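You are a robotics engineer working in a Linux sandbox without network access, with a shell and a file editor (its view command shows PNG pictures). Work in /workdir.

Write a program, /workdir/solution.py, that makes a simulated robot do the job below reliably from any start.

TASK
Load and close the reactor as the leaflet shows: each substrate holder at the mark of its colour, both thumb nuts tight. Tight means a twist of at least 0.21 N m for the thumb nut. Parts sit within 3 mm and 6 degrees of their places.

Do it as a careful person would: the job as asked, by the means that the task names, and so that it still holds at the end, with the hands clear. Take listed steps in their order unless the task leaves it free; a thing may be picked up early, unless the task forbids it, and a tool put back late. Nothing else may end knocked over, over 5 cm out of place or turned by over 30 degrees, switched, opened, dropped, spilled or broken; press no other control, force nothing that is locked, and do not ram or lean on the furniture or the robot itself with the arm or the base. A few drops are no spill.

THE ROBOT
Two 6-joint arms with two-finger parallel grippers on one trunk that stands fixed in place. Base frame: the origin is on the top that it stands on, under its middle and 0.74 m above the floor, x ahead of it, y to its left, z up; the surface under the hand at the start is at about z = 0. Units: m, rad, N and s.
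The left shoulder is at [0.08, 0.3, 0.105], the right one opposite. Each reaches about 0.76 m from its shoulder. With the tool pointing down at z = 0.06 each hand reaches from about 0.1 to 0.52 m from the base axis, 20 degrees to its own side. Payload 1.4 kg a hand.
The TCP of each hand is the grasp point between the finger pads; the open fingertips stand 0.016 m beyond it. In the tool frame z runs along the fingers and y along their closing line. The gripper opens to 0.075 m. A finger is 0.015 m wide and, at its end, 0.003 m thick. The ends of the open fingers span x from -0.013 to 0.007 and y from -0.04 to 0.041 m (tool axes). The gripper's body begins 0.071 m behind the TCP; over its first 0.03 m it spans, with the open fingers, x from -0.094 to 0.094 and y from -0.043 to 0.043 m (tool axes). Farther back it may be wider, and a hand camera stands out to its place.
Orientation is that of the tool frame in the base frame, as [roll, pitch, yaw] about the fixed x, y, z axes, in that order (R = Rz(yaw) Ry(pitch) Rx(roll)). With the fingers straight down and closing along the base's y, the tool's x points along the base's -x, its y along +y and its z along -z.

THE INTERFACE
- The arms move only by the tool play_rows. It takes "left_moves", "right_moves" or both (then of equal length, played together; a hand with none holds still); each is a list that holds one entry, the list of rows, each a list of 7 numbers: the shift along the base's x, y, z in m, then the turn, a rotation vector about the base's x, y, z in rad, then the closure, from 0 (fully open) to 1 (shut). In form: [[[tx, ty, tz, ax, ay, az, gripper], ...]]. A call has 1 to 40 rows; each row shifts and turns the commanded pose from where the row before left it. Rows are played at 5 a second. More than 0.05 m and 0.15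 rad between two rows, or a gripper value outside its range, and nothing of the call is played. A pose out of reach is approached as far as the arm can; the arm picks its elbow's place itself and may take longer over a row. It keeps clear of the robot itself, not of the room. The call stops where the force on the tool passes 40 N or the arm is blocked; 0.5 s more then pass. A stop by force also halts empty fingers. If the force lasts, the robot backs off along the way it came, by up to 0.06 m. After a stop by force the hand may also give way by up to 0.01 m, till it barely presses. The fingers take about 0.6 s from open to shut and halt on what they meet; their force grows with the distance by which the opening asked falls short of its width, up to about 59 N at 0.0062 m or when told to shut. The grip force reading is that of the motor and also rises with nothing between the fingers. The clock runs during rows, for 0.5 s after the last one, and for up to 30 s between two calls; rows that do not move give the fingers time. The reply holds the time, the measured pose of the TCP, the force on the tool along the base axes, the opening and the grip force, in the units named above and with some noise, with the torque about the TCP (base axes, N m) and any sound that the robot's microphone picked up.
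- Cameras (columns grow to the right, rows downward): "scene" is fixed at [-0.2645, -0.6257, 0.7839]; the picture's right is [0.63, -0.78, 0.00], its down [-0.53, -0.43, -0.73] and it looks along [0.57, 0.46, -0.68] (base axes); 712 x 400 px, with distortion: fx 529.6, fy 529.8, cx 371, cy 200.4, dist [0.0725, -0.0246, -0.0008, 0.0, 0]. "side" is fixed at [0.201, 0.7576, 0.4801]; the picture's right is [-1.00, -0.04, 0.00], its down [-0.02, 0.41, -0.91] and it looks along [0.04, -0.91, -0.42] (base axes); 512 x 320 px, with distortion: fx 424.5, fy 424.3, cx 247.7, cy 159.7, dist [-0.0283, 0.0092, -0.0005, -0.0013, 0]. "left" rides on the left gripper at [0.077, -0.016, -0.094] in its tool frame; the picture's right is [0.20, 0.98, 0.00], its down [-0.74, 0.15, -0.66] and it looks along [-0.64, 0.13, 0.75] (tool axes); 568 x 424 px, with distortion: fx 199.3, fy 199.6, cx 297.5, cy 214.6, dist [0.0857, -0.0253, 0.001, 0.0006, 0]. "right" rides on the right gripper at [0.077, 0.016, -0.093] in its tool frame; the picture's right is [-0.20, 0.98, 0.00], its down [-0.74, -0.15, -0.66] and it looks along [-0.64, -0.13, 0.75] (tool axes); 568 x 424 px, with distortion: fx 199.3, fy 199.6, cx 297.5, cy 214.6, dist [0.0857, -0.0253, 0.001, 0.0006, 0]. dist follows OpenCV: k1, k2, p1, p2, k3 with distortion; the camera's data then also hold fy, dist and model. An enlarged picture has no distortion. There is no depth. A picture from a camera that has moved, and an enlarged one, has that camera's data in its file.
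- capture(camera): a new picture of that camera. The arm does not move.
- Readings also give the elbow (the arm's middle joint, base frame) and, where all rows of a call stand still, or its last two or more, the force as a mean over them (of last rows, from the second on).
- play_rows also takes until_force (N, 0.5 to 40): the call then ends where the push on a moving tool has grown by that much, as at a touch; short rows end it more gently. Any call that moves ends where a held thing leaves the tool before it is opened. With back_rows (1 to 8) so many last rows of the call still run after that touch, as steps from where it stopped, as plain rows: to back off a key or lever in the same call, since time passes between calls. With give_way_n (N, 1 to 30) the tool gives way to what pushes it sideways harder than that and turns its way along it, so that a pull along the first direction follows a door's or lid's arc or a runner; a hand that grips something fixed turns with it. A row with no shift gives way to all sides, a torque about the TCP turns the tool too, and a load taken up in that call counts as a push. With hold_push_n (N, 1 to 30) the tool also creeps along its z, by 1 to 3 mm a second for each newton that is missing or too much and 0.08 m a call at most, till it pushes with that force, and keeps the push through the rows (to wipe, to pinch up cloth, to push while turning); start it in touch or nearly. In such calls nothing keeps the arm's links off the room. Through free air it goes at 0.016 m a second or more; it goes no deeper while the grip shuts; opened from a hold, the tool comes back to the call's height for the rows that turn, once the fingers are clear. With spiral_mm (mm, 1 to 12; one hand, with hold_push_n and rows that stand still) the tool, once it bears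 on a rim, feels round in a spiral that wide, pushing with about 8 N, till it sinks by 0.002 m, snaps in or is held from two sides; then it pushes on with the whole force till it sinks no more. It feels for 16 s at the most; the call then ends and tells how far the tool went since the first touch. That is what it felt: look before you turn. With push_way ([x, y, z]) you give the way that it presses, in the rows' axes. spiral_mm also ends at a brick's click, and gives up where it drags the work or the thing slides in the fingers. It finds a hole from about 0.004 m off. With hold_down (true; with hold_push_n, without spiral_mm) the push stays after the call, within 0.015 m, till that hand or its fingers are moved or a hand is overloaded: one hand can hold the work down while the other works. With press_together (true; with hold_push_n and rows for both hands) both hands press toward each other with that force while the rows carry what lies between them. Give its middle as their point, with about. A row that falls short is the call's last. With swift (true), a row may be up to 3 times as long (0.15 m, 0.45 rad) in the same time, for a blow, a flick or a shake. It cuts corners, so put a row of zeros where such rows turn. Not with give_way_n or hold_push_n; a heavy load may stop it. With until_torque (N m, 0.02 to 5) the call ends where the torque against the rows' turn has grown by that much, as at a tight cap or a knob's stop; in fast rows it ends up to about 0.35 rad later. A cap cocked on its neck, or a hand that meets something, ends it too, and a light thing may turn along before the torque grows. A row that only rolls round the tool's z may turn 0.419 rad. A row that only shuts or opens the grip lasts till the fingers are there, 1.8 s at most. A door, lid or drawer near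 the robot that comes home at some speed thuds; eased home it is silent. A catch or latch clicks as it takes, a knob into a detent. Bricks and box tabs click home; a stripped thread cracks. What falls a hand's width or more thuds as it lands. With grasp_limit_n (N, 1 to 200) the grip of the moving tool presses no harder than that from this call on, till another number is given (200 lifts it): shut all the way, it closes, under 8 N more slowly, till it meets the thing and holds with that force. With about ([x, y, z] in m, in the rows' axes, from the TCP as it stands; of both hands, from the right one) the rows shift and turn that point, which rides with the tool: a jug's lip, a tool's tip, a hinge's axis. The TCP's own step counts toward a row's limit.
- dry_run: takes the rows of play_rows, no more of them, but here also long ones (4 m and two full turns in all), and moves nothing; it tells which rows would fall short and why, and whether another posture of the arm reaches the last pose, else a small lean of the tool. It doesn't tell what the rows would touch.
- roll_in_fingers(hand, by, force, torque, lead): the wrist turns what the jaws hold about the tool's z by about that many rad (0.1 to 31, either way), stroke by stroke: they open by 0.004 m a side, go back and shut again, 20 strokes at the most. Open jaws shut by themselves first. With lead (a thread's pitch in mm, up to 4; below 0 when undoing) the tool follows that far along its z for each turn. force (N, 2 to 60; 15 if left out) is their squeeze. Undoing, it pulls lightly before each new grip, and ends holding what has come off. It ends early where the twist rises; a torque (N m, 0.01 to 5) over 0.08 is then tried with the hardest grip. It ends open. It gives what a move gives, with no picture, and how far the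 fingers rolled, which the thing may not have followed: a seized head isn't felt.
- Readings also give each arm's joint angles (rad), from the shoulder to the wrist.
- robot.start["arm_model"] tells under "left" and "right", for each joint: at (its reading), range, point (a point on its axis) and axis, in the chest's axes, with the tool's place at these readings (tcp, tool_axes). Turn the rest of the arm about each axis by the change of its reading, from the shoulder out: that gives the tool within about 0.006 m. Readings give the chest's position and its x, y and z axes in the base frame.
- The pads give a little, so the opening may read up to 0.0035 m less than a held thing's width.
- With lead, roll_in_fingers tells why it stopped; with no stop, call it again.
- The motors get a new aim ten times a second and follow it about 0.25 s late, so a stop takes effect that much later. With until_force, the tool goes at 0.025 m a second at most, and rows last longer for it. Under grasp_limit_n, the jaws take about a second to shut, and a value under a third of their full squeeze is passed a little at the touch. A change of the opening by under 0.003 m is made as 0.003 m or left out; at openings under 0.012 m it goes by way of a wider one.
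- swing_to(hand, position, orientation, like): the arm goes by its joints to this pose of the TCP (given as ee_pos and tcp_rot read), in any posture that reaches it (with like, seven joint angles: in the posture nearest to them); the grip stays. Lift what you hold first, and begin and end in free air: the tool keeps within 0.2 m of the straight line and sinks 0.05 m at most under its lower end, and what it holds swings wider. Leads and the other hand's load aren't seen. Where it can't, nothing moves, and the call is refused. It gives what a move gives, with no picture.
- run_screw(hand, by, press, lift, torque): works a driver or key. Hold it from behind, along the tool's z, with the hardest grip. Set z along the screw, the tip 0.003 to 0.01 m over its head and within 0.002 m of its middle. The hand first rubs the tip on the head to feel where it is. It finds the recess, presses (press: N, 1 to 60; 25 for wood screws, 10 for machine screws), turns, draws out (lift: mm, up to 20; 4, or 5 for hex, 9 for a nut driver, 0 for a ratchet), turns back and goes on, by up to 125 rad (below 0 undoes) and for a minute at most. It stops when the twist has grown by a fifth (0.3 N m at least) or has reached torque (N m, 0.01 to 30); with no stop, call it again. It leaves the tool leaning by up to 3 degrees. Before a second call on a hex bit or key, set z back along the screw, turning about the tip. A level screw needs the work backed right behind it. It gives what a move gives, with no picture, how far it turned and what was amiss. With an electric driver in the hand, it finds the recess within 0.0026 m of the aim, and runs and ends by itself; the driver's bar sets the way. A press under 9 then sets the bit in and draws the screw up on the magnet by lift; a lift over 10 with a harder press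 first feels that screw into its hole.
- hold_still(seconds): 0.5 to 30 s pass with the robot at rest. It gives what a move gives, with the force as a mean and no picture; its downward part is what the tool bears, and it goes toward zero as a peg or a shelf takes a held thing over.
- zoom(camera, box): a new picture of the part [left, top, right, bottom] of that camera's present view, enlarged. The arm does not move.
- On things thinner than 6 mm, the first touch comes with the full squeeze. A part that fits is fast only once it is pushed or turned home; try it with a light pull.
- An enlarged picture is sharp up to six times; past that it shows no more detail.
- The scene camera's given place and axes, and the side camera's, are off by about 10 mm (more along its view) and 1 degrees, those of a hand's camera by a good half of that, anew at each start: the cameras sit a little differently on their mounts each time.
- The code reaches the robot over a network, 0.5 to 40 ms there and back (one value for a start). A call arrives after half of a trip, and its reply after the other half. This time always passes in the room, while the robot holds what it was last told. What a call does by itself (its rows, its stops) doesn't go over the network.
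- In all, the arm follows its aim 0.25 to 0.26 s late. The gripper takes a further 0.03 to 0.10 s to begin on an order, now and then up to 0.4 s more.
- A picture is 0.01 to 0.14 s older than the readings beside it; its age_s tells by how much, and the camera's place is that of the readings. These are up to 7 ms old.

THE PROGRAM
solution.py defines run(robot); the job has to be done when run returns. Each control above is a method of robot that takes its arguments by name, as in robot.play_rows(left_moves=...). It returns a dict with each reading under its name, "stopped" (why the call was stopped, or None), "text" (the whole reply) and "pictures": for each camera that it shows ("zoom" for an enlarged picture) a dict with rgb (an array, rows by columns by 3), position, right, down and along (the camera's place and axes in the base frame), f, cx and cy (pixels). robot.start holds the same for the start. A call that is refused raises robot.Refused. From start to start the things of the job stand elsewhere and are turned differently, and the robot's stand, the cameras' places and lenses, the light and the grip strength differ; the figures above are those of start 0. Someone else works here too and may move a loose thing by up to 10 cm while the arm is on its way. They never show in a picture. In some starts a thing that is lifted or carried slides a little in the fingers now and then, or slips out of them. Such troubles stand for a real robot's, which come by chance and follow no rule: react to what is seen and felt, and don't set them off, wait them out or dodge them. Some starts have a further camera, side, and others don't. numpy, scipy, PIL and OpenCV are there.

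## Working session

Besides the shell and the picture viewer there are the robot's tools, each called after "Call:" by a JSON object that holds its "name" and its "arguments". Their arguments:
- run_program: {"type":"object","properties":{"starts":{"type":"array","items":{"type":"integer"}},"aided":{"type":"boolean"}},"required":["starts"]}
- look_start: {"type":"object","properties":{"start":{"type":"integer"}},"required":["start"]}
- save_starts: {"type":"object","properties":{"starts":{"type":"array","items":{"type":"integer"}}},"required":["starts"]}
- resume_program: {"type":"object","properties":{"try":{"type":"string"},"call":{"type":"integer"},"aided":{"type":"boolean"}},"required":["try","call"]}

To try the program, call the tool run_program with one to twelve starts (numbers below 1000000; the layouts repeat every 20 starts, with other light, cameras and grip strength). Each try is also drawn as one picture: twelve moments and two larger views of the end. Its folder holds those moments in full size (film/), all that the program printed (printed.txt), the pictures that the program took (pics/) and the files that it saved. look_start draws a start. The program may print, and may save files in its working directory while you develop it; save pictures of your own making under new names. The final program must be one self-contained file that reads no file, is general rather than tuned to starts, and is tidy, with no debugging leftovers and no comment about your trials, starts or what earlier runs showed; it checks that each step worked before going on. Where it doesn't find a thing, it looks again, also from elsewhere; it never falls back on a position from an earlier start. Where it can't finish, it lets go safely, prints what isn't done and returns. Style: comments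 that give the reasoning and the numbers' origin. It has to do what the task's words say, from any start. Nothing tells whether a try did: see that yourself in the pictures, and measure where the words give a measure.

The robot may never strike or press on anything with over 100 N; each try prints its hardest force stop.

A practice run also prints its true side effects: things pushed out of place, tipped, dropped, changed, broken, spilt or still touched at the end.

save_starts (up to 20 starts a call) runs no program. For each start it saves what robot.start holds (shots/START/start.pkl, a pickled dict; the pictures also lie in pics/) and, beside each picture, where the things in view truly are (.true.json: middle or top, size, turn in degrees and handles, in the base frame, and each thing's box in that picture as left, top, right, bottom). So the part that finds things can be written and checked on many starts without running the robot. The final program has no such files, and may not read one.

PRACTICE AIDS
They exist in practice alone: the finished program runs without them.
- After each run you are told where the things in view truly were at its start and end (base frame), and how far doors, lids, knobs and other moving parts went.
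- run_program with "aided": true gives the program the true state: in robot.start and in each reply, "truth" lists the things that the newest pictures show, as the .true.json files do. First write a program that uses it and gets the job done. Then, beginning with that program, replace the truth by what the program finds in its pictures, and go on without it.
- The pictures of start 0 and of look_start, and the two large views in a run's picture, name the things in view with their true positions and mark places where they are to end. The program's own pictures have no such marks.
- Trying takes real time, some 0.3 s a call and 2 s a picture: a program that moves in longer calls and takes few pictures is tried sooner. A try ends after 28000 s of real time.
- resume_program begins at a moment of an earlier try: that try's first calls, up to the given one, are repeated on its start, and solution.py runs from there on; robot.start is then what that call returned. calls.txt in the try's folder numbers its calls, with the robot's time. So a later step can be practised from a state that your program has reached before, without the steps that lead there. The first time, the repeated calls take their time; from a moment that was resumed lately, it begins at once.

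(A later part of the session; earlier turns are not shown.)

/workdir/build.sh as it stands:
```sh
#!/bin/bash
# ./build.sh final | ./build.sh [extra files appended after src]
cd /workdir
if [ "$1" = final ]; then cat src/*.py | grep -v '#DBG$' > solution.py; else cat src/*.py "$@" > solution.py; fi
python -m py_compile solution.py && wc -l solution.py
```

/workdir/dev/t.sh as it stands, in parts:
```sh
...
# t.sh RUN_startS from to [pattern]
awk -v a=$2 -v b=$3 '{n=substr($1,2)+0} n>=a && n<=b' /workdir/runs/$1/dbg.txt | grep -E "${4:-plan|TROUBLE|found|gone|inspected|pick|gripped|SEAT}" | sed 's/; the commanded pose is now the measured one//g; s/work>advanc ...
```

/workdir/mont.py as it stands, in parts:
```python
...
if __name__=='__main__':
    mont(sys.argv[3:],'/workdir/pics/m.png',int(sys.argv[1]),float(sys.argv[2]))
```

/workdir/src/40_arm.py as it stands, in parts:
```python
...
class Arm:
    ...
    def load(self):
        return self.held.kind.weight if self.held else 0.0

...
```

```bash
cd /workdir
ls runs/036_start161 runs/036_start161/film; ls runs/036_start161/pics | sort -V | tail -6; ls runs/036_start161/pics | grep -c true
```

```text
runs/036_start161:
calls.txt
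film
film.png
pics
printed.txt
solution.py

runs/036_start161/film:
00_0s.png
01_60s.png
02_128s.png
03_193s.png
04_305s.png
05_483s.png
06_765s.png
07_993s.png
08_1245s.png
09_1456s.png
10_1793s.png
11_2190s.png
1224_zoom.json
1224_zoom.png
1234_zoom.json
1234_zoom.png
1235_zoom.json
1235_zoom.png
0
```

View /workdir/runs/036_start161/film.png

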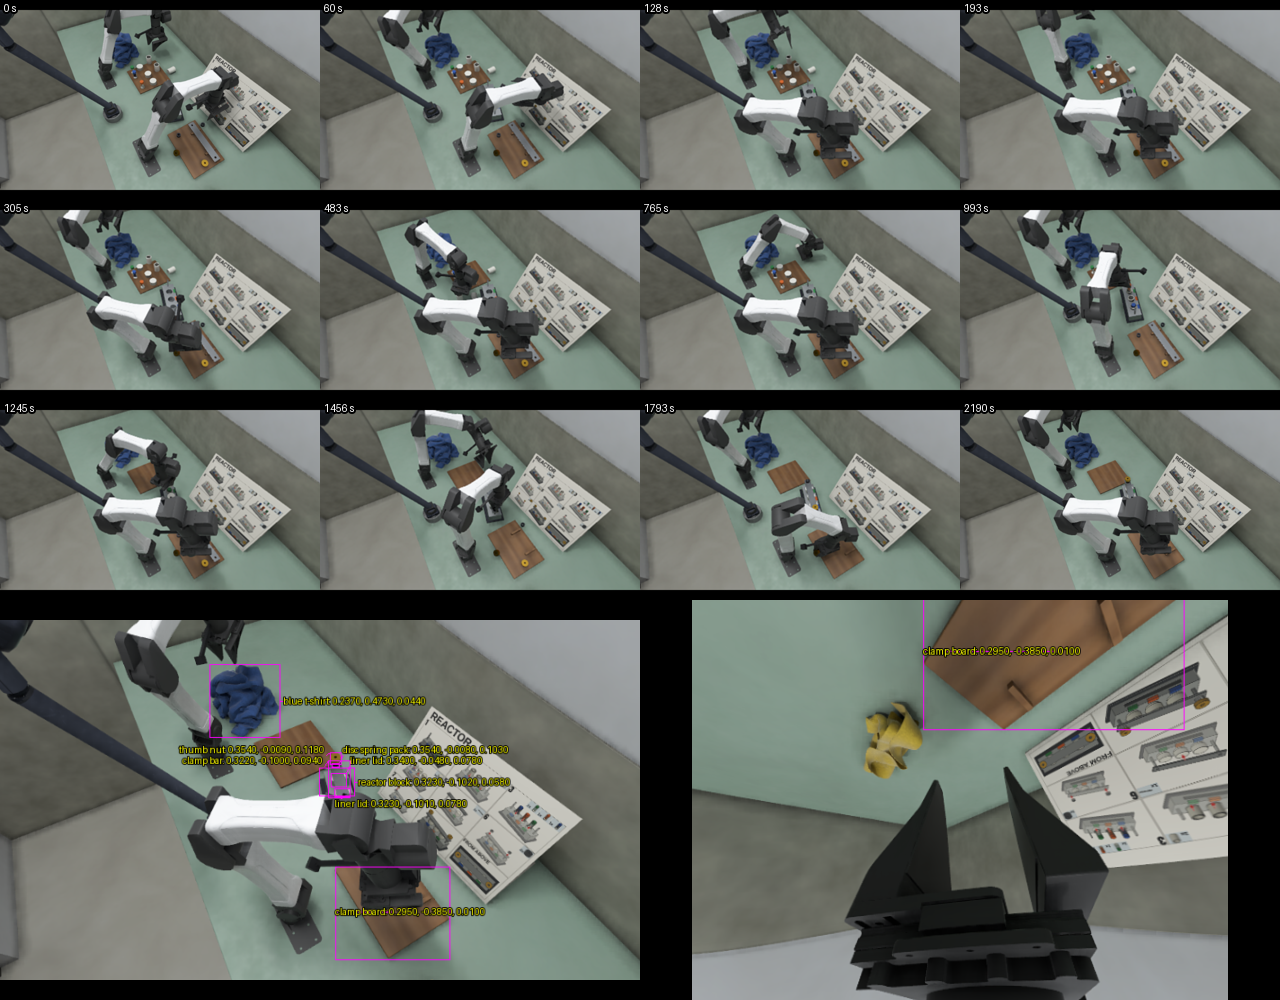

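```bash
cd /workdir && cat > dev/sheet.py <<'E'
"""sheet.py RUN_startS t0 t1 [n]: contact sheet of the wide pictures between two robot times"""
import sys, json, glob, os, cv2, numpy as np
rows=[]
for spec in sys.argv[1:]:
    run,t0,t1,n=spec.split(':'); t0,t1,n=float(t0),float(t1),int(n)
    calls=[l.split() for l in open(f'runs/{run}/calls.txt') if l[0].isdigit()]
    times=[float(c[1]) for c in calls if c[3]=='zoom']
    fs=sorted(glob.glob(f'runs/{run}/pics/*_zoom.png'),key=lambda f:int(os.path.basename(f).split('_')[0]))
    sel=[(f,t) for f,t in zip(fs,times) if t0<=t<=t1 and json.load(open(f[:-3]+'json'))['f']<800]
    sel=[sel[i] for i in np.linspace(0,len(sel)-1,n).astype(int)]
    ims=[]
    for f,t in sel:
        im=cv2.resize(cv2.imread(f),(284,212)); cv2.putText(im,f'{run[-3:]} {os.path.basename(f)[:-9]} {t:.0f}s',(3,14),0,.45,(0,255,255),1); ims.append(im)
    rows.append(np.hstack(ims))
cv2.imwrite('pics/m.png',np.vstack(rows))
E
head -3 runs/036_start161/calls.txt; cat runs/036_start161/pics/1235_zoom.json | head -c 400; echo; python dev/sheet.py 036_start161:950:1200:5 036_start162:700:950:5 036_start176:950:1250:5 036_start174:1700:1909:5
```

```text
1 2.4 s play_rows
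2 4.7 s play_rows
3 6.6 s play_rows
{"position": [0.3303, -0.2777, 0.2596], "right": [-0.8761, -0.4822, 0.0061], "down": [-0.362, 0.6661, 0.6521], "along": [-0.3185, 0.5691, -0.7581], "f": 1105.2, "cx": 289.6, "cy": 441.1, "age_s": 0.029}
```

View /workdir/pics/m.png

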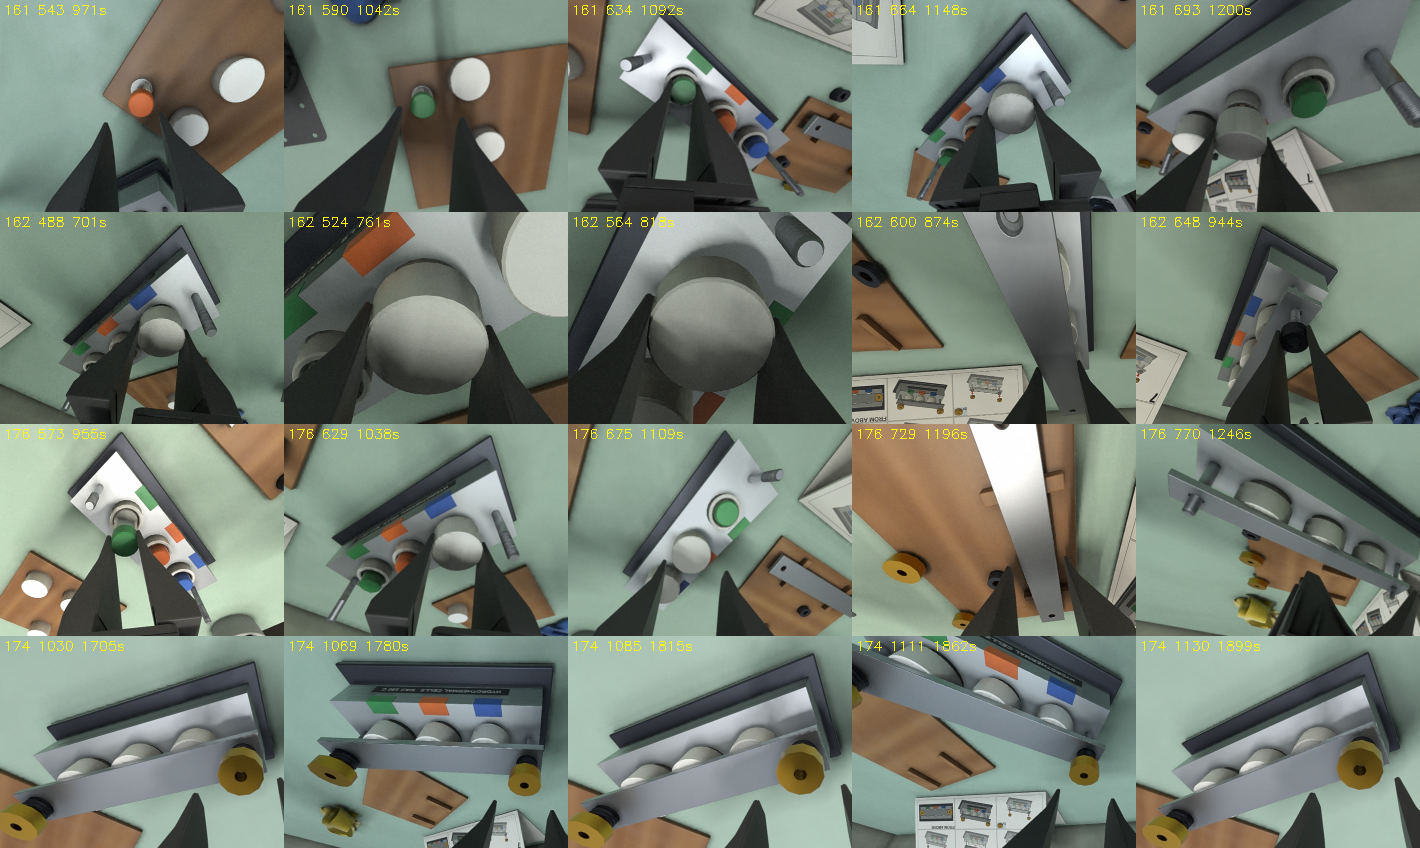

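```bash
cd /workdir; python dev/sheet.py 036_start162:540:690:5 ; grep -n -v "play_rows\|zoom" runs/036_start164/calls.txt | head; grep -n -v "play_rows\|zoom" runs/036_start166/calls.txt | head -5; cat runs/036_start164/printed.txt | cut -c1-200
```

```text
Looking again: the left arm cannot reach there.
Looking again: the left arm cannot reach there.
The reactor is loaded and closed.
```

View /workdir/pics/m.png

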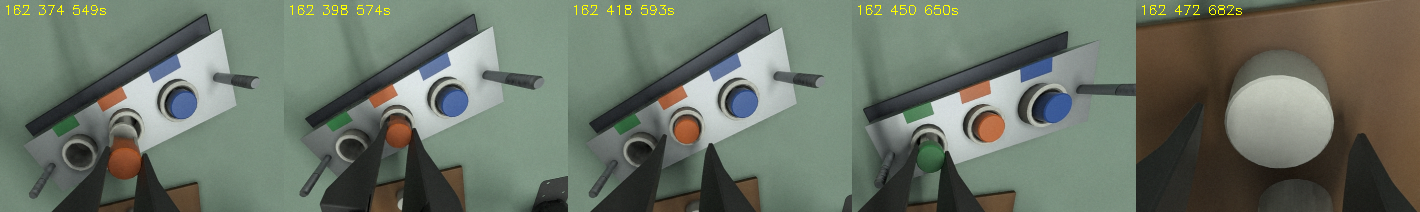

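View /workdir/runs/036_start164/film.png

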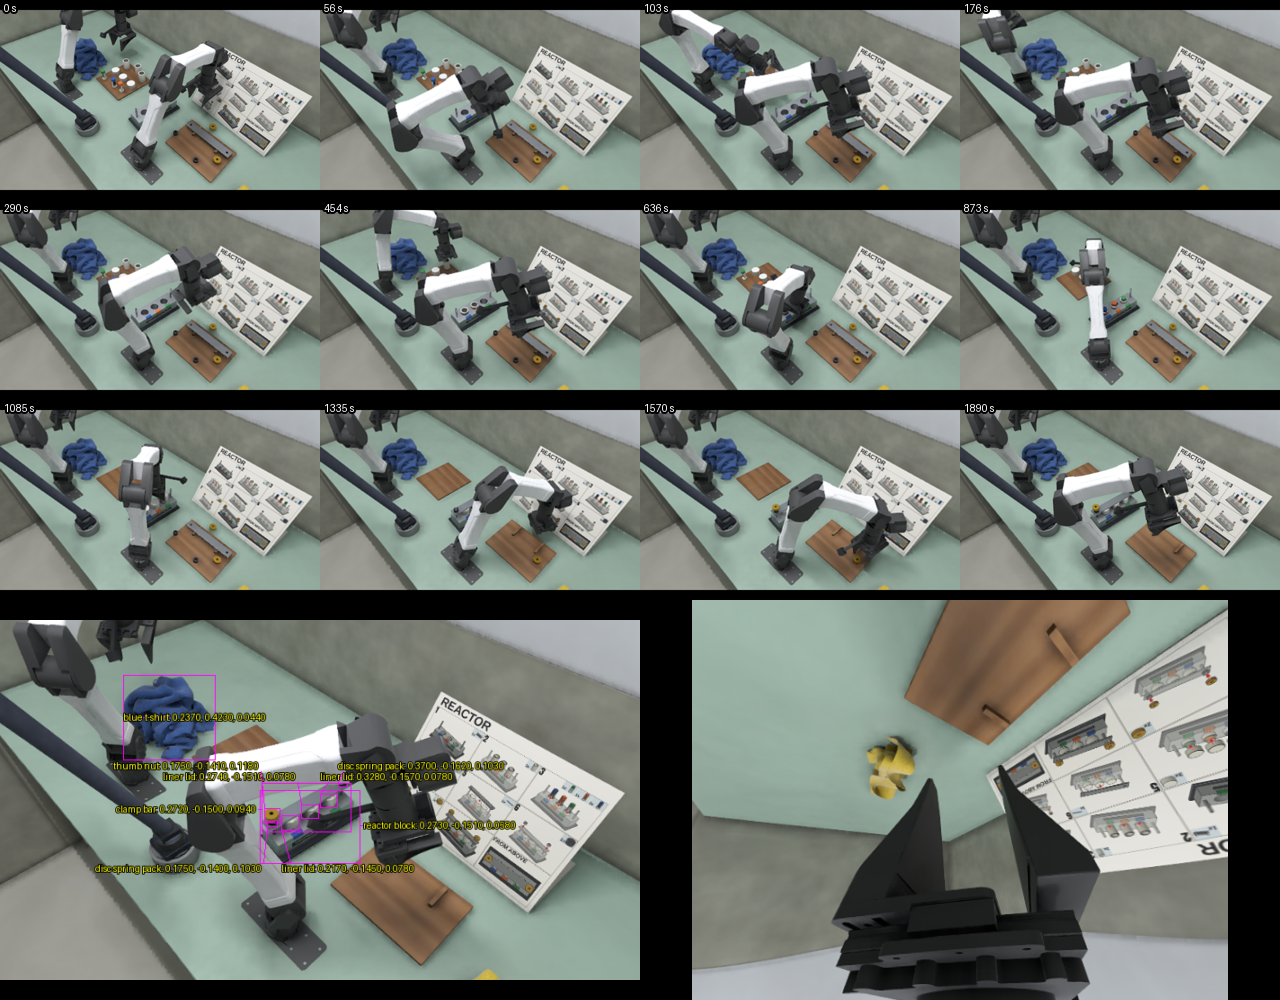

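```bash
cd /workdir && ./build.sh
```

```text
2526 solution.py
```

Call:
{"name": "run_program", "arguments": {"starts": [180,183,184,186,187,188,190,191,193,195,197,198], "aided": false}}

```text
start 180: the program ran to its end; ended at 1981 s after 1076 calls; force stops 0; side effects: none; picture: runs/037_start180/film.png
truly, at the start (base frame, m): reactor block middle [0.291, -0.193, 0.058], turned 179.0 degrees; white liner middle [0.416, 0.227, 0.034], turned 11.0 degrees; blue substrate holder middle [0.24, 0.14, 0.038], turned -96.0 degrees; liner lid middle [0.298, 0.206, 0.021], turned -179.0 degrees; white liner middle [0.389, 0.124, 0.034], turned -96.0 degrees; orange substrate holder middle [0.232, 0.068, 0.038], turned -96.0 degrees; liner lid middle [0.315, 0.132, 0.021], turned -96.0 degrees; white liner middle [0.381, 0.051, 0.034], turned -96.0 degrees; green substrate holder middle [0.248, 0.213, 0.038], turned -96.0 degrees; liner lid middle [0.306, 0.06, 0.021], turned -96.0 degrees; clamp bar middle [0.353, -0.397, 0.024], turned -82.0 degrees; disc spring pack middle [0.218, -0.315, 0.014], turned -123.0 degrees; disc spring pack middle [0.3, -0.407, 0.014], turned -101.0 degrees; thumb nut middle [0.232, -0.491, 0.017], turned -163.0 degrees; thumb nut middle [0.3, -0.505, 0.017], turned -16.0 degrees; clamp board middle [0.304, -0.404, 0.01], turned -82.0 degrees
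truly, at the end (base frame, m): reactor block middle [0.291, -0.193, 0.058], turned 179.0 degrees; white liner middle [0.235, -0.192, 0.046], turned -93.0 degrees; blue substrate holder middle [0.347, -0.194, 0.054], turned -149.0 degrees; liner lid middle [0.235, -0.193, 0.077], turned -143.0 degrees; white liner middle [0.291, -0.194, 0.046], turned -105.0 degrees; orange substrate holder middle [0.292, -0.194, 0.054], turned -156.0 degrees; liner lid middle [0.291, -0.194, 0.077], turned -129.0 degrees; white liner middle [0.347, -0.194, 0.046], turned -165.0 degrees; green substrate holder middle [0.234, -0.193, 0.054], turned -163.0 degrees; liner lid middle [0.347, -0.195, 0.077], turned -127.0 degrees; clamp bar middle [0.292, -0.193, 0.093], turned -1.0 degrees; disc spring pack middle [0.389, -0.194, 0.103], turned 52.0 degrees; disc spring pack middle [0.193, -0.192, 0.103], turned -151.0 degrees; thumb nut middle [0.193, -0.192, 0.117], turned -157.0 degrees; thumb nut middle [0.389, -0.195, 0.117], turned 72.0 degrees; blue t-shirt middle [0.237, 0.423, 0.044], its own corners (two of the hem, then the upper outer ends) [[0.143, 0.414, 0.003], [0.247, 0.441, 0.002], [0.156, 0.294, 0.012], [0.168, 0.482, 0.001]], the middle of its top edge [0.347, 0.39, 0.005], 12% lying open
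Looking again: the thumb nut has been moved.
Looking again: the right arm stopped: stopped in row 8 (right hand): the held thing left the tool; the commanded pose is now the measured one.
The reactor is loaded and closed.

start 183: the program ran to its end; ended at 1783 s after 980 calls; force stops 0; side effects: none; picture: runs/037_start183/film.png
truly, at the start (base frame, m): reactor block middle [0.298, -0.094, 0.058], turned -88.0 degrees; white liner middle [0.379, 0.224, 0.034], turned 140.0 degrees; blue substrate holder middle [0.217, 0.2, 0.038], turned -63.0 degrees; liner lid middle [0.284, 0.288, 0.019], turned 27.0 degrees; white liner middle [0.401, 0.155, 0.034], turned 87.0 degrees; orange substrate holder middle [0.23, 0.097, 0.038], turned -90.0 degrees; liner lid middle [0.305, 0.17, 0.021], turned -90.0 degrees; white liner middle [0.38, 0.097, 0.034], turned -90.0 degrees; green substrate holder middle [0.214, 0.257, 0.038], turned -115.0 degrees; liner lid middle [0.305, 0.097, 0.021], turned -90.0 degrees; clamp bar middle [0.31, -0.372, 0.024], turned -87.0 degrees; disc spring pack middle [0.216, -0.286, 0.014], turned -87.0 degrees; disc spring pack middle [0.402, -0.371, 0.006], turned 101.0 degrees; thumb nut middle [0.411, -0.428, 0.009], turned -120.0 degrees; thumb nut middle [0.224, -0.466, 0.017], turned -87.0 degrees; reactor leaflet middle [0.568, -0.332, 0.133], turned -93.0 degrees
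truly, at the end (base frame, m): reactor block middle [0.298, -0.094, 0.058], turned -88.0 degrees; white liner middle [0.3, -0.149, 0.046], turned 135.0 degrees; blue substrate holder middle [0.295, -0.037, 0.054], turned -124.0 degrees; liner lid middle [0.3, -0.149, 0.078], turned -127.0 degrees; white liner middle [0.298, -0.093, 0.046], turned 55.0 degrees; orange substrate holder middle [0.298, -0.093, 0.054], turned 91.0 degrees; liner lid middle [0.299, -0.093, 0.078], turned -105.0 degrees; white liner middle [0.296, -0.038, 0.046], turned -103.0 degrees; green substrate holder middle [0.3, -0.15, 0.054], turned -136.0 degrees; liner lid middle [0.296, -0.037, 0.078], turned 88.0 degrees; clamp bar middle [0.298, -0.094, 0.094], turned 91.0 degrees; disc spring pack middle [0.301, -0.192, 0.103], turned 98.0 degrees; disc spring pack middle [0.295, 0.005, 0.103], turned 7.0 degrees; thumb nut middle [0.296, 0.004, 0.118], turned -41.0 degrees; thumb nut middle [0.301, -0.191, 0.118], turned 14.0 degrees; blue t-shirt middle [0.237, 0.473, 0.044], its own corners (two of the hem, then the upper outer ends) [[0.143, 0.464, 0.003], [0.247, 0.491, 0.002], [0.156, 0.344, 0.012], [0.168, 0.532, 0.001]], the middle of its top edge [0.347, 0.44, 0.005], 12% lying open
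The reactor is loaded and closed.

start 184: the program ran to its end; ended at 1980 s after 1101 calls; force stops 0; side effects: none; picture: runs/037_start184/film.png
truly, at the start (base frame, m): reactor block middle [0.273, -0.151, 0.058], turned -6.0 degrees; white liner middle [0.391, 0.216, 0.034], turned -93.0 degrees; blue substrate holder middle [0.243, 0.134, 0.038], turned 14.0 degrees; liner lid middle [0.316, 0.22, 0.021], turned -93.0 degrees; white liner middle [0.41, 0.133, 0.034], turned 177.0 degrees; orange substrate holder middle [0.251, 0.082, 0.038], turned -111.0 degrees; liner lid middle [0.312, 0.147, 0.021], turned -93.0 degrees; white liner middle [0.383, 0.071, 0.034], turned -93.0 degrees; green substrate holder middle [0.241, 0.224, 0.038], turned -93.0 degrees; liner lid middle [0.309, 0.074, 0.021], turned -93.0 degrees; clamp bar middle [0.336, -0.426, 0.024], turned -90.0 degrees; disc spring pack middle [0.259, -0.304, 0.014], turned 28.0 degrees; disc spring pack middle [0.223, -0.453, 0.014], turned -80.0 degrees; thumb nut middle [0.408, -0.401, 0.009], turned -74.0 degrees; thumb nut middle [0.282, -0.514, 0.017], turned -143.0 degrees; liner board middle [0.312, 0.147, 0.004], turned -93.0 degrees
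truly, at the end (base frame, m): reactor block middle [0.273, -0.151, 0.058], turned -6.0 degrees; white liner middle [0.328, -0.157, 0.046], turned -154.0 degrees; blue substrate holder middle [0.217, -0.145, 0.054], turned -24.0 degrees; liner lid middle [0.328, -0.157, 0.077], turned 86.0 degrees; white liner middle [0.273, -0.151, 0.046], turned 119.0 degrees; orange substrate holder middle [0.272, -0.152, 0.054], turned -128.0 degrees; liner lid middle [0.273, -0.151, 0.077], turned -144.0 degrees; white liner middle [0.217, -0.145, 0.046], turned -126.0 degrees; green substrate holder middle [0.329, -0.157, 0.054], turned 119.0 degrees; liner lid middle [0.217, -0.146, 0.077], turned -23.0 degrees; clamp bar middle [0.273, -0.152, 0.093], turned -6.0 degrees; disc spring pack middle [0.175, -0.141, 0.102], turned 119.0 degrees; disc spring pack middle [0.37, -0.162, 0.103], turned 81.0 degrees; thumb nut middle [0.175, -0.14, 0.117], turned 92.0 degrees; thumb nut middle [0.37, -0.162, 0.117], turned 87.0 degrees; blue t-shirt middle [0.237, 0.423, 0.044], its own corners (two of the hem, then the upper outer ends) [[0.143, 0.414, 0.003], [0.247, 0.441, 0.002], [0.156, 0.294, 0.012], [0.168, 0.482, 0.001]], the middle of its top edge [0.347, 0.39, 0.005], 12% lying open
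Looking again: the right arm stopped: stopped in row 8 (right hand): the held thing left the tool; the commanded pose is now the measured one.
The reactor is loaded and closed.

start 186: the program ran to its end; ended at 1821 s after 1004 calls; force stops 0; side effects: none; picture: runs/037_start186/film.png
truly, at the start (base frame, m): reactor block middle [0.26, -0.101, 0.058], turned 121.0 degrees; white liner middle [0.406, 0.231, 0.034], turned -98.0 degrees; blue substrate holder middle [0.243, 0.162, 0.038], turned -104.0 degrees; liner lid middle [0.307, 0.254, 0.021], turned -180.0 degrees; white liner middle [0.374, 0.183, 0.034], turned -98.0 degrees; orange substrate holder middle [0.19, 0.138, 0.038], turned -147.0 degrees; liner lid middle [0.3, 0.193, 0.021], turned -98.0 degrees; white liner middle [0.364, 0.111, 0.034], turned -98.0 degrees; green substrate holder middle [0.223, 0.278, 0.038], turned -137.0 degrees; liner lid middle [0.29, 0.121, 0.021], turned -98.0 degrees; clamp bar middle [0.371, -0.383, 0.024], turned -89.0 degrees; disc spring pack middle [0.252, -0.275, 0.014], turned -36.0 degrees; disc spring pack middle [0.302, -0.389, 0.014], turned -88.0 degrees; thumb nut middle [0.238, -0.423, 0.017], turned 136.0 degrees; thumb nut middle [0.304, -0.481, 0.017], turned 16.0 degrees; reactor leaflet middle [0.56, -0.299, 0.133], turned -93.0 degrees
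truly, at the end (base frame, m): reactor block middle [0.26, -0.101, 0.058], turned 121.0 degrees; white liner middle [0.231, -0.052, 0.046], turned -3.0 degrees; blue substrate holder middle [0.289, -0.15, 0.054], turned -149.0 degrees; liner lid middle [0.231, -0.052, 0.078], turned -137.0 degrees; white liner middle [0.26, -0.101, 0.046], turned -163.0 degrees; orange substrate holder middle [0.261, -0.102, 0.054], turned 175.0 degrees; liner lid middle [0.261, -0.101, 0.077], turned 21.0 degrees; white liner middle [0.289, -0.149, 0.046], turned -70.0 degrees; green substrate holder middle [0.231, -0.052, 0.054], turned -120.0 degrees; liner lid middle [0.288, -0.149, 0.077], turned -124.0 degrees; clamp bar middle [0.26, -0.101, 0.093], turned 121.0 degrees; disc spring pack middle [0.311, -0.185, 0.103], turned 112.0 degrees; disc spring pack middle [0.21, -0.017, 0.103], turned 160.0 degrees; thumb nut middle [0.31, -0.185, 0.117], turned -22.0 degrees; thumb nut middle [0.21, -0.017, 0.118], turned 81.0 degrees; blue t-shirt middle [0.237, 0.473, 0.044], its own corners (two of the hem, then the upper outer ends) [[0.143, 0.464, 0.003], [0.247, 0.491, 0.002], [0.156, 0.344, 0.012], [0.168, 0.532, 0.001]], the middle of its top edge [0.347, 0.44, 0.005], 12% lying open
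Looking again: the liner has been moved.
Looking again: the right arm stopped: stopped in row 8 (right hand): the held thing left the tool; the commanded pose is now the measured one.
The reactor is loaded and closed.

start 187: the program ran to its end; ended at 1989 s after 1111 calls; force stops 0; side effects: none; picture: runs/037_start187/film.png
truly, at the start (base frame, m): reactor block middle [0.324, 0.018, 0.058], turned -168.0 degrees; white liner middle [0.435, 0.353, 0.034], turned 141.0 degrees; blue substrate holder middle [0.281, 0.298, 0.038], turned 84.0 degrees; liner lid middle [0.355, 0.343, 0.021], turned -90.0 degrees; white liner middle [0.461, 0.272, 0.034], turned -143.0 degrees; orange substrate holder middle [0.257, 0.244, 0.038], turned -151.0 degrees; liner lid middle [0.38, 0.272, 0.021], turned -24.0 degrees; white liner middle [0.43, 0.197, 0.034], turned -90.0 degrees; green substrate holder middle [0.323, 0.414, 0.012], turned 179.0 degrees; liner lid middle [0.355, 0.197, 0.021], turned -90.0 degrees; clamp bar middle [0.395, -0.285, 0.024], turned -90.0 degrees; disc spring pack middle [0.24, -0.186, 0.011], turned -85.0 degrees; disc spring pack middle [0.246, -0.248, 0.01], turned -77.0 degrees; thumb nut middle [0.245, -0.357, 0.01], turned 166.0 degrees; thumb nut middle [0.305, -0.375, 0.017], turned -90.0 degrees; liner board middle [0.355, 0.27, 0.004], turned -90.0 degrees
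truly, at the end (base frame, m): reactor block middle [0.324, 0.018, 0.058], turned -168.0 degrees; white liner middle [0.269, 0.007, 0.046], turned -89.0 degrees; blue substrate holder middle [0.379, 0.03, 0.054], turned 43.0 degrees; liner lid middle [0.268, 0.007, 0.078], turned 36.0 degrees; white liner middle [0.324, 0.019, 0.046], turned 169.0 degrees; orange substrate holder middle [0.324, 0.02, 0.054], turned 164.0 degrees; liner lid middle [0.324, 0.019, 0.078], turned -76.0 degrees; white liner middle [0.378, 0.03, 0.046], turned -127.0 degrees; green substrate holder middle [0.268, 0.007, 0.054], turned 142.0 degrees; liner lid middle [0.379, 0.03, 0.078], turned -130.0 degrees; clamp bar middle [0.323, 0.017, 0.094], turned -168.0 degrees; disc spring pack middle [0.42, 0.038, 0.103], turned 63.0 degrees; disc spring pack middle [0.229, -0.002, 0.103], turned -94.0 degrees; thumb nut middle [0.42, 0.039, 0.118], turned 42.0 degrees; thumb nut middle [0.228, -0.002, 0.118], turned -45.0 degrees; blue t-shirt middle [0.287, 0.572, 0.044], its own corners (two of the hem, then the upper outer ends) [[0.193, 0.564, 0.003], [0.297, 0.591, 0.002], [0.207, 0.443, 0.012], [0.218, 0.632, 0.001]], the middle of its top edge [0.397, 0.54, 0.005], 12% lying open
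Looking again: the right arm stopped: stopped in row 8 (right hand): the held thing left the tool; the commanded pose is now the measured one.
The reactor is loaded and closed.

start 188: the program ran to its end; ended at 1829 s after 1025 calls; force stops 0; side effects: none; picture: runs/037_start188/film.png
truly, at the start (base frame, m): reactor block middle [0.326, -0.048, 0.058], turned 94.0 degrees; white liner middle [0.421, 0.3, 0.034], turned -85.0 degrees; blue substrate holder middle [0.278, 0.215, 0.038], turned -85.0 degrees; liner lid middle [0.347, 0.294, 0.021], turned -85.0 degrees; white liner middle [0.428, 0.228, 0.034], turned -85.0 degrees; orange substrate holder middle [0.207, 0.15, 0.012], turned 91.0 degrees; liner lid middle [0.353, 0.221, 0.021], turned -85.0 degrees; white liner middle [0.434, 0.155, 0.034], turned -85.0 degrees; green substrate holder middle [0.255, 0.28, 0.038], turned 53.0 degrees; liner lid middle [0.359, 0.149, 0.021], turned -85.0 degrees; clamp bar middle [0.411, -0.327, 0.024], turned -86.0 degrees; disc spring pack middle [0.315, -0.244, 0.014], turned -86.0 degrees; disc spring pack middle [0.242, -0.275, 0.006], turned 132.0 degrees; thumb nut middle [0.241, -0.354, 0.009], turned -40.0 degrees; thumb nut middle [0.277, -0.418, 0.017], turned 81.0 degrees; clamp board middle [0.361, -0.331, 0.01], turned -86.0 degrees
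truly, at the end (base frame, m): reactor block middle [0.326, -0.048, 0.058], turned 94.0 degrees; white liner middle [0.322, 0.008, 0.046], turned -126.0 degrees; blue substrate holder middle [0.33, -0.104, 0.054], turned -180.0 degrees; liner lid middle [0.323, 0.008, 0.078], turned -118.0 degrees; white liner middle [0.326, -0.048, 0.046], turned -138.0 degrees; orange substrate holder middle [0.327, -0.048, 0.054], turned 23.0 degrees; liner lid middle [0.326, -0.048, 0.077], turned 84.0 degrees; white liner middle [0.33, -0.104, 0.046], turned -139.0 degrees; green substrate holder middle [0.323, 0.007, 0.054], turned 6.0 degrees; liner lid middle [0.33, -0.104, 0.077], turned -91.0 degrees; clamp bar middle [0.326, -0.048, 0.093], turned 94.0 degrees; disc spring pack middle [0.333, -0.145, 0.102], turned -121.0 degrees; disc spring pack middle [0.32, 0.05, 0.103], turned -48.0 degrees; thumb nut middle [0.333, -0.146, 0.117], turned 111.0 degrees; thumb nut middle [0.32, 0.05, 0.118], turned -145.0 degrees; blue t-shirt middle [0.287, 0.523, 0.044], its own corners (two of the hem, then the upper outer ends) [[0.193, 0.514, 0.003], [0.297, 0.541, 0.002], [0.206, 0.394, 0.012], [0.218, 0.582, 0.001]], the middle of its top edge [0.397, 0.49, 0.005], 12% lying open
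Looking again: no clear way for the left arm.
Looking again: the lid has been moved.
The reactor is loaded and closed.

start 190: the program ran to its end; ended at 2112 s after 1149 calls; force stops 0; side effects: none; picture: runs/037_start190/film.png
truly, at the start (base frame, m): reactor block middle [0.354, -0.241, 0.058], turned -2.0 degrees; white liner middle [0.465, 0.271, 0.018], turned 178.0 degrees; blue substrate holder middle [0.407, 0.161, 0.038], turned 112.0 degrees; liner lid middle [0.264, 0.12, 0.021], turned 98.0 degrees; white liner middle [0.503, 0.096, 0.018], turned 82.0 degrees; orange substrate holder middle [0.28, 0.047, 0.038], turned -90.0 degrees; liner lid middle [0.355, 0.12, 0.021], turned -90.0 degrees; white liner middle [0.43, 0.047, 0.034], turned -90.0 degrees; green substrate holder middle [0.262, 0.206, 0.038], turned -133.0 degrees; liner lid middle [0.368, 0.046, 0.021], turned -116.0 degrees; clamp bar middle [0.4, -0.443, 0.024], turned -88.0 degrees; disc spring pack middle [0.242, -0.335, 0.006], turned 68.0 degrees; disc spring pack middle [0.447, -0.422, 0.011], turned -139.0 degrees; thumb nut middle [0.349, -0.463, 0.017], turned -49.0 degrees; thumb nut middle [0.266, -0.522, 0.017], turned 71.0 degrees; blue t-shirt middle [0.287, 0.423, 0.044], its own corners (two of the hem, then the upper outer ends) [[0.193, 0.414, 0.003], [0.297, 0.441, 0.002], [0.206, 0.294, 0.012], [0.218, 0.482, 0.001]], the middle of its top edge [0.397, 0.39, 0.005], 12% lying open
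truly, at the end (base frame, m): reactor block middle [0.354, -0.241, 0.058], turned -2.0 degrees; white liner middle [0.41, -0.242, 0.046], turned 155.0 degrees; blue substrate holder middle [0.297, -0.24, 0.054], turned -173.0 degrees; liner lid middle [0.41, -0.243, 0.077], turned -97.0 degrees; white liner middle [0.354, -0.241, 0.046], turned 145.0 degrees; orange substrate holder middle [0.353, -0.242, 0.054], turned 66.0 degrees; liner lid middle [0.353, -0.241, 0.077], turned -106.0 degrees; white liner middle [0.298, -0.239, 0.046], turned -160.0 degrees; green substrate holder middle [0.41, -0.243, 0.054], turned 120.0 degrees; liner lid middle [0.298, -0.24, 0.077], turned -109.0 degrees; clamp bar middle [0.353, -0.241, 0.093], turned -2.0 degrees; disc spring pack middle [0.256, -0.239, 0.103], turned 134.0 degrees; disc spring pack middle [0.452, -0.243, 0.103], turned -37.0 degrees; thumb nut middle [0.256, -0.238, 0.117], turned 105.0 degrees; thumb nut middle [0.452, -0.244, 0.117], turned 92.0 degrees; blue t-shirt middle [0.287, 0.423, 0.044], its own corners (two of the hem, then the upper outer ends) [[0.193, 0.414, 0.003], [0.297, 0.441, 0.002], [0.206, 0.294, 0.012], [0.218, 0.482, 0.001]], the middle of its top edge [0.397, 0.39, 0.005], 12% lying open
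Looking again: the right arm stopped: stopped in row 6 (right hand): the held thing left the tool; the commanded pose is now the measured one.
The reactor is loaded and closed.

start 191: the program ran to its end; ended at 1871 s after 1073 calls; force stops 0; side effects: none; picture: runs/037_start191/film.png
truly, at the start (base frame, m): reactor block middle [0.272, -0.108, 0.058], turned 15.0 degrees; white liner middle [0.388, 0.257, 0.034], turned -88.0 degrees; blue substrate holder middle [0.241, 0.178, 0.038], turned -88.0 degrees; liner lid middle [0.313, 0.28, 0.021], turned -154.0 degrees; white liner middle [0.391, 0.184, 0.034], turned -88.0 degrees; orange substrate holder middle [0.222, 0.121, 0.038], turned -66.0 degrees; liner lid middle [0.33, 0.182, 0.021], turned -31.0 degrees; white liner middle [0.393, 0.111, 0.034], turned -88.0 degrees; green substrate holder middle [0.251, 0.275, 0.038], turned -38.0 degrees; liner lid middle [0.318, 0.108, 0.021], turned -88.0 degrees; clamp bar middle [0.345, -0.385, 0.024], turned -90.0 degrees; disc spring pack middle [0.265, -0.286, 0.014], turned -87.0 degrees; disc spring pack middle [0.19, -0.346, 0.011], turned -83.0 degrees; thumb nut middle [0.255, -0.41, 0.017], turned -90.0 degrees; thumb nut middle [0.402, -0.385, 0.009], turned 79.0 degrees; reactor leaflet middle [0.554, -0.362, 0.133], turned -91.0 degrees
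truly, at the end (base frame, m): reactor block middle [0.272, -0.108, 0.058], turned 15.0 degrees; white liner middle [0.326, -0.093, 0.046], turned -151.0 degrees; blue substrate holder middle [0.217, -0.123, 0.054], turned 102.0 degrees; liner lid middle [0.326, -0.092, 0.078], turned 99.0 degrees; white liner middle [0.272, -0.108, 0.046], turned -133.0 degrees; orange substrate holder middle [0.272, -0.109, 0.054], turned 127.0 degrees; liner lid middle [0.272, -0.108, 0.077], turned -63.0 degrees; white liner middle [0.218, -0.123, 0.046], turned -131.0 degrees; green substrate holder middle [0.325, -0.093, 0.054], turned -139.0 degrees; liner lid middle [0.218, -0.123, 0.077], turned -114.0 degrees; clamp bar middle [0.271, -0.109, 0.093], turned 15.0 degrees; disc spring pack middle [0.178, -0.135, 0.102], turned -6.0 degrees; disc spring pack middle [0.366, -0.082, 0.103], turned -108.0 degrees; thumb nut middle [0.177, -0.134, 0.117], turned -120.0 degrees; thumb nut middle [0.366, -0.082, 0.118], turned 157.0 degrees; blue t-shirt middle [0.237, 0.473, 0.044], its own corners (two of the hem, then the upper outer ends) [[0.143, 0.464, 0.003], [0.247, 0.491, 0.002], [0.156, 0.344, 0.012], [0.168, 0.532, 0.001]], the middle of its top edge [0.347, 0.44, 0.005], 12% lying open
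The reactor is loaded and closed.

start 193: the program ran to its end; ended at 1845 s after 1137 calls; force stops 0; side effects: none; picture: runs/037_start193/film.png
truly, at the start (base frame, m): reactor block middle [0.295, -0.017, 0.058], turned -36.0 degrees; white liner middle [0.38, 0.293, 0.034], turned -90.0 degrees; blue substrate holder middle [0.292, 0.275, 0.038], turned -66.0 degrees; liner lid middle [0.286, 0.339, 0.018], turned 175.0 degrees; white liner middle [0.38, 0.22, 0.034], turned -90.0 degrees; orange substrate holder middle [0.23, 0.227, 0.038], turned 25.0 degrees; liner lid middle [0.305, 0.22, 0.021], turned -90.0 degrees; white liner middle [0.38, 0.147, 0.034], turned -90.0 degrees; green substrate holder middle [0.223, 0.317, 0.038], turned 24.0 degrees; liner lid middle [0.305, 0.147, 0.021], turned -90.0 degrees; clamp bar middle [0.345, -0.335, 0.024], turned -90.0 degrees; disc spring pack middle [0.223, -0.217, 0.014], turned -77.0 degrees; disc spring pack middle [0.232, -0.273, 0.014], turned 99.0 degrees; thumb nut middle [0.395, -0.366, 0.01], turned -51.0 degrees; thumb nut middle [0.282, -0.392, 0.017], turned 74.0 degrees; reactor leaflet middle [0.551, -0.292, 0.133], turned -93.0 degrees
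truly, at the end (base frame, m): reactor block middle [0.295, -0.017, 0.058], turned -36.0 degrees; white liner middle [0.34, -0.05, 0.046], turned -141.0 degrees; blue substrate holder middle [0.25, 0.015, 0.054], turned 99.0 degrees; liner lid middle [0.34, -0.05, 0.077], turned 113.0 degrees; white liner middle [0.295, -0.017, 0.046], turned 80.0 degrees; orange substrate holder middle [0.296, -0.017, 0.054], turned -28.0 degrees; liner lid middle [0.294, -0.017, 0.077], turned -104.0 degrees; white liner middle [0.25, 0.016, 0.046], turned -158.0 degrees; green substrate holder middle [0.341, -0.051, 0.054], turned -72.0 degrees; liner lid middle [0.249, 0.016, 0.077], turned 51.0 degrees; clamp bar middle [0.294, -0.017, 0.093], turned -36.0 degrees; disc spring pack middle [0.216, 0.041, 0.103], turned 31.0 degrees; disc spring pack middle [0.374, -0.074, 0.103], turned -148.0 degrees; thumb nut middle [0.374, -0.075, 0.117], turned -173.0 degrees; thumb nut middle [0.216, 0.041, 0.117], turned -106.0 degrees; blue t-shirt middle [0.237, 0.523, 0.044], its own corners (two of the hem, then the upper outer ends) [[0.143, 0.514, 0.003], [0.247, 0.541, 0.002], [0.156, 0.394, 0.012], [0.168, 0.582, 0.001]], the middle of its top edge [0.347, 0.49, 0.005], 12% lying open
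The reactor is loaded and closed.

start 195: the program ran to its end; ended at 1760 s after 994 calls; force stops 0; side effects: none; picture: runs/037_start195/film.png
truly, at the start (base frame, m): reactor block middle [0.256, -0.09, 0.058], turned -79.0 degrees; white liner middle [0.382, 0.262, 0.034], turned -82.0 degrees; blue substrate holder middle [0.214, 0.186, 0.038], turned 166.0 degrees; liner lid middle [0.3, 0.283, 0.021], turned 178.0 degrees; white liner middle [0.393, 0.19, 0.034], turned -82.0 degrees; orange substrate holder middle [0.255, 0.096, 0.038], turned -82.0 degrees; liner lid middle [0.319, 0.179, 0.021], turned -82.0 degrees; white liner middle [0.404, 0.118, 0.034], turned -82.0 degrees; green substrate holder middle [0.246, 0.267, 0.038], turned 75.0 degrees; liner lid middle [0.329, 0.107, 0.021], turned -82.0 degrees; clamp bar middle [0.369, -0.374, 0.024], turned -89.0 degrees; disc spring pack middle [0.278, -0.286, 0.014], turned -89.0 degrees; disc spring pack middle [0.237, -0.312, 0.014], turned -146.0 degrees; thumb nut middle [0.28, -0.401, 0.017], turned -89.0 degrees; thumb nut middle [0.223, -0.437, 0.013], turned 131.0 degrees; reactor leaflet middle [0.543, -0.364, 0.133], turned -92.0 degrees
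truly, at the end (base frame, m): reactor block middle [0.256, -0.09, 0.058], turned -79.0 degrees; white liner middle [0.266, -0.145, 0.046], turned -111.0 degrees; blue substrate holder middle [0.245, -0.034, 0.054], turned 134.0 degrees; liner lid middle [0.266, -0.144, 0.077], turned 36.0 degrees; white liner middle [0.256, -0.089, 0.046], turned -134.0 degrees; orange substrate holder middle [0.255, -0.09, 0.054], turned 125.0 degrees; liner lid middle [0.256, -0.09, 0.078], turned -116.0 degrees; white liner middle [0.245, -0.035, 0.046], turned 68.0 degrees; green substrate holder middle [0.265, -0.146, 0.054], turned -50.0 degrees; liner lid middle [0.245, -0.034, 0.077], turned 90.0 degrees; clamp bar middle [0.257, -0.09, 0.094], turned 101.0 degrees; disc spring pack middle [0.274, -0.186, 0.103], turned -43.0 degrees; disc spring pack middle [0.238, 0.006, 0.103], turned 75.0 degrees; thumb nut middle [0.237, 0.006, 0.118], turned -144.0 degrees; thumb nut middle [0.274, -0.186, 0.117], turned 66.0 degrees; blue t-shirt middle [0.237, 0.473, 0.044], its own corners (two of the hem, then the upper outer ends) [[0.143, 0.464, 0.003], [0.247, 0.491, 0.002], [0.156, 0.344, 0.012], [0.168, 0.532, 0.001]], the middle of its top edge [0.347, 0.44, 0.005], 12% lying open
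The reactor is loaded and closed.

start 197: the program ran to its end; ended at 1995 s after 1067 calls; force stops 0; side effects: none; picture: runs/037_start197/film.png
truly, at the start (base frame, m): reactor block middle [0.374, -0.206, 0.058], turned 100.0 degrees; white liner middle [0.425, 0.172, 0.034], turned -85.0 degrees; blue substrate holder middle [0.281, 0.087, 0.038], turned -85.0 degrees; liner lid middle [0.365, 0.162, 0.021], turned 2.0 degrees; white liner middle [0.503, 0.13, 0.018], turned -81.0 degrees; orange substrate holder middle [0.265, 0.014, 0.038], turned -125.0 degrees; liner lid middle [0.356, 0.093, 0.021], turned -85.0 degrees; white liner middle [0.436, 0.026, 0.034], turned -85.0 degrees; green substrate holder middle [0.249, 0.14, 0.038], turned 117.0 degrees; liner lid middle [0.362, 0.021, 0.021], turned -85.0 degrees; clamp bar middle [0.395, -0.485, 0.024], turned -90.0 degrees; disc spring pack middle [0.336, -0.376, 0.014], turned 44.0 degrees; disc spring pack middle [0.456, -0.523, 0.006], turned 125.0 degrees; thumb nut middle [0.248, -0.467, 0.013], turned -106.0 degrees; thumb nut middle [0.272, -0.575, 0.017], turned 47.0 degrees; blue t-shirt middle [0.287, 0.373, 0.044], its own corners (two of the hem, then the upper outer ends) [[0.193, 0.364, 0.003], [0.297, 0.391, 0.002], [0.206, 0.244, 0.012], [0.218, 0.432, 0.001]], the middle of its top edge [0.397, 0.34, 0.005], 12% lying open
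truly, at the end (base frame, m): reactor block middle [0.374, -0.206, 0.058], turned 100.0 degrees; white liner middle [0.374, -0.207, 0.046], turned -68.0 degrees; blue substrate holder middle [0.384, -0.261, 0.054], turned -144.0 degrees; liner lid middle [0.365, -0.152, 0.078], turned 7.0 degrees; white liner middle [0.364, -0.152, 0.046], turned -138.0 degrees; orange substrate holder middle [0.374, -0.208, 0.054], turned 44.0 degrees; liner lid middle [0.374, -0.207, 0.077], turned 92.0 degrees; white liner middle [0.384, -0.261, 0.046], turned 102.0 degrees; green substrate holder middle [0.364, -0.152, 0.054], turned 77.0 degrees; liner lid middle [0.384, -0.262, 0.077], turned -118.0 degrees; clamp bar middle [0.374, -0.207, 0.093], turned 101.0 degrees; disc spring pack middle [0.357, -0.109, 0.103], turned -103.0 degrees; disc spring pack middle [0.392, -0.303, 0.102], turned -120.0 degrees; thumb nut middle [0.357, -0.11, 0.118], turned 152.0 degrees; thumb nut middle [0.392, -0.303, 0.117], turned 63.0 degrees; blue t-shirt middle [0.287, 0.373, 0.044], its own corners (two of the hem, then the upper outer ends) [[0.193, 0.364, 0.003], [0.297, 0.391, 0.002], [0.206, 0.244, 0.012], [0.218, 0.432, 0.001]], the middle of its top edge [0.397, 0.34, 0.005], 12% lying open
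Looking again: the right arm cannot reach there.
The reactor is loaded and closed.

start 198: the program ran to its end; ended at 1811 s after 1026 calls; force stops 0; side effects: none; picture: runs/037_start198/film.png
truly, at the start (base frame, m): reactor block middle [0.36, -0.057, 0.058], turned -122.0 degrees; white liner middle [0.506, 0.279, 0.018], turned 88.0 degrees; blue substrate holder middle [0.28, 0.22, 0.038], turned -90.0 degrees; liner lid middle [0.252, 0.336, 0.017], turned -168.0 degrees; white liner middle [0.43, 0.22, 0.034], turned -90.0 degrees; orange substrate holder middle [0.285, 0.177, 0.038], turned -179.0 degrees; liner lid middle [0.365, 0.217, 0.021], turned -173.0 degrees; white liner middle [0.461, 0.148, 0.034], turned 15.0 degrees; green substrate holder middle [0.257, 0.264, 0.038], turned 12.0 degrees; liner lid middle [0.355, 0.147, 0.021], turned -90.0 degrees; clamp bar middle [0.395, -0.335, 0.024], turned -90.0 degrees; disc spring pack middle [0.341, -0.436, 0.014], turned -116.0 degrees; disc spring pack middle [0.242, -0.27, 0.006], turned 25.0 degrees; thumb nut middle [0.279, -0.357, 0.017], turned -173.0 degrees; thumb nut middle [0.271, -0.429, 0.017], turned -156.0 degrees; liner board middle [0.355, 0.22, 0.004], turned -90.0 degrees
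truly, at the end (base frame, m): reactor block middle [0.36, -0.057, 0.058], turned -122.0 degrees; white liner middle [0.33, -0.105, 0.046], turned 80.0 degrees; blue substrate holder middle [0.39, -0.009, 0.054], turned -57.0 degrees; liner lid middle [0.33, -0.104, 0.078], turned 31.0 degrees; white liner middle [0.359, -0.057, 0.046], turned 5.0 degrees; orange substrate holder middle [0.359, -0.057, 0.054], turned -160.0 degrees; liner lid middle [0.359, -0.057, 0.078], turned -70.0 degrees; white liner middle [0.39, -0.009, 0.046], turned -155.0 degrees; green substrate holder middle [0.33, -0.106, 0.054], turned 18.0 degrees; liner lid middle [0.39, -0.009, 0.078], turned -101.0 degrees; clamp bar middle [0.359, -0.058, 0.094], turned 58.0 degrees; disc spring pack middle [0.307, -0.14, 0.103], turned 142.0 degrees; disc spring pack middle [0.412, 0.026, 0.103], turned -50.0 degrees; thumb nut middle [0.411, 0.026, 0.118], turned -146.0 degrees; thumb nut middle [0.308, -0.14, 0.118], turned 129.0 degrees; blue t-shirt middle [0.287, 0.523, 0.044], its own corners (two of the hem, then the upper outer ends) [[0.193, 0.514, 0.003], [0.297, 0.541, 0.002], [0.206, 0.394, 0.012], [0.218, 0.582, 0.001]], the middle of its top edge [0.397, 0.49, 0.005], 12% lying open
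Looking again: the spring pack is not where it was.
The reactor is loaded and closed.
```

```bash
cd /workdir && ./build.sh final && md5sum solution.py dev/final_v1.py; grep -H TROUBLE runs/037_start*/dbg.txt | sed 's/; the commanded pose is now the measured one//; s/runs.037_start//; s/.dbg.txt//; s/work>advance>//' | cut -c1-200
```

```text
2445 solution.py
ef603a50f3b6b5f9590e1cd9f31d506a  solution.py
ef603a50f3b6b5f9590e1cd9f31d506a  dev/final_v1.py
180:[783 1351s] TROUBLE the thumb nut has been moved move_part>pick
180:[799 1377s] TROUBLE the right arm stopped: stopped in row 8 (right hand): the held thing left the tool move_part>insert>bring>lift>rise>glide>steer>play
184:[893 1540s] TROUBLE the right arm stopped: stopped in row 8 (right hand): the held thing left the tool move_part>insert>bring>lift>rise>glide>steer>play
186:[135 294s] TROUBLE the liner has been moved move_part>pick
186:[719 1180s] TROUBLE the right arm stopped: stopped in row 8 (right hand): the held thing left the tool move_part>insert>bring>lift>rise>glide>steer>play
187:[598 1054s] TROUBLE the right arm stopped: stopped in row 8 (right hand): the held thing left the tool move_part>insert>bring>lift>rise>glide>steer>play
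188:[344 582s] TROUBLE no clear way for the left arm move_part>set_down>go_to_first
188:[459 770s] TROUBLE the lid has been moved move_part>pick
190:[599 1070s] TROUBLE the right arm stopped: stopped in row 6 (right hand): the held thing left the tool move_part>insert>bring>go_to_first>follow>play
197:[293 590s] TROUBLE the right arm cannot reach there move_part>set_down>settle>glide>within_reach
198:[633 1068s] TROUBLE the spring pack is not where it was move_part>inspect
```

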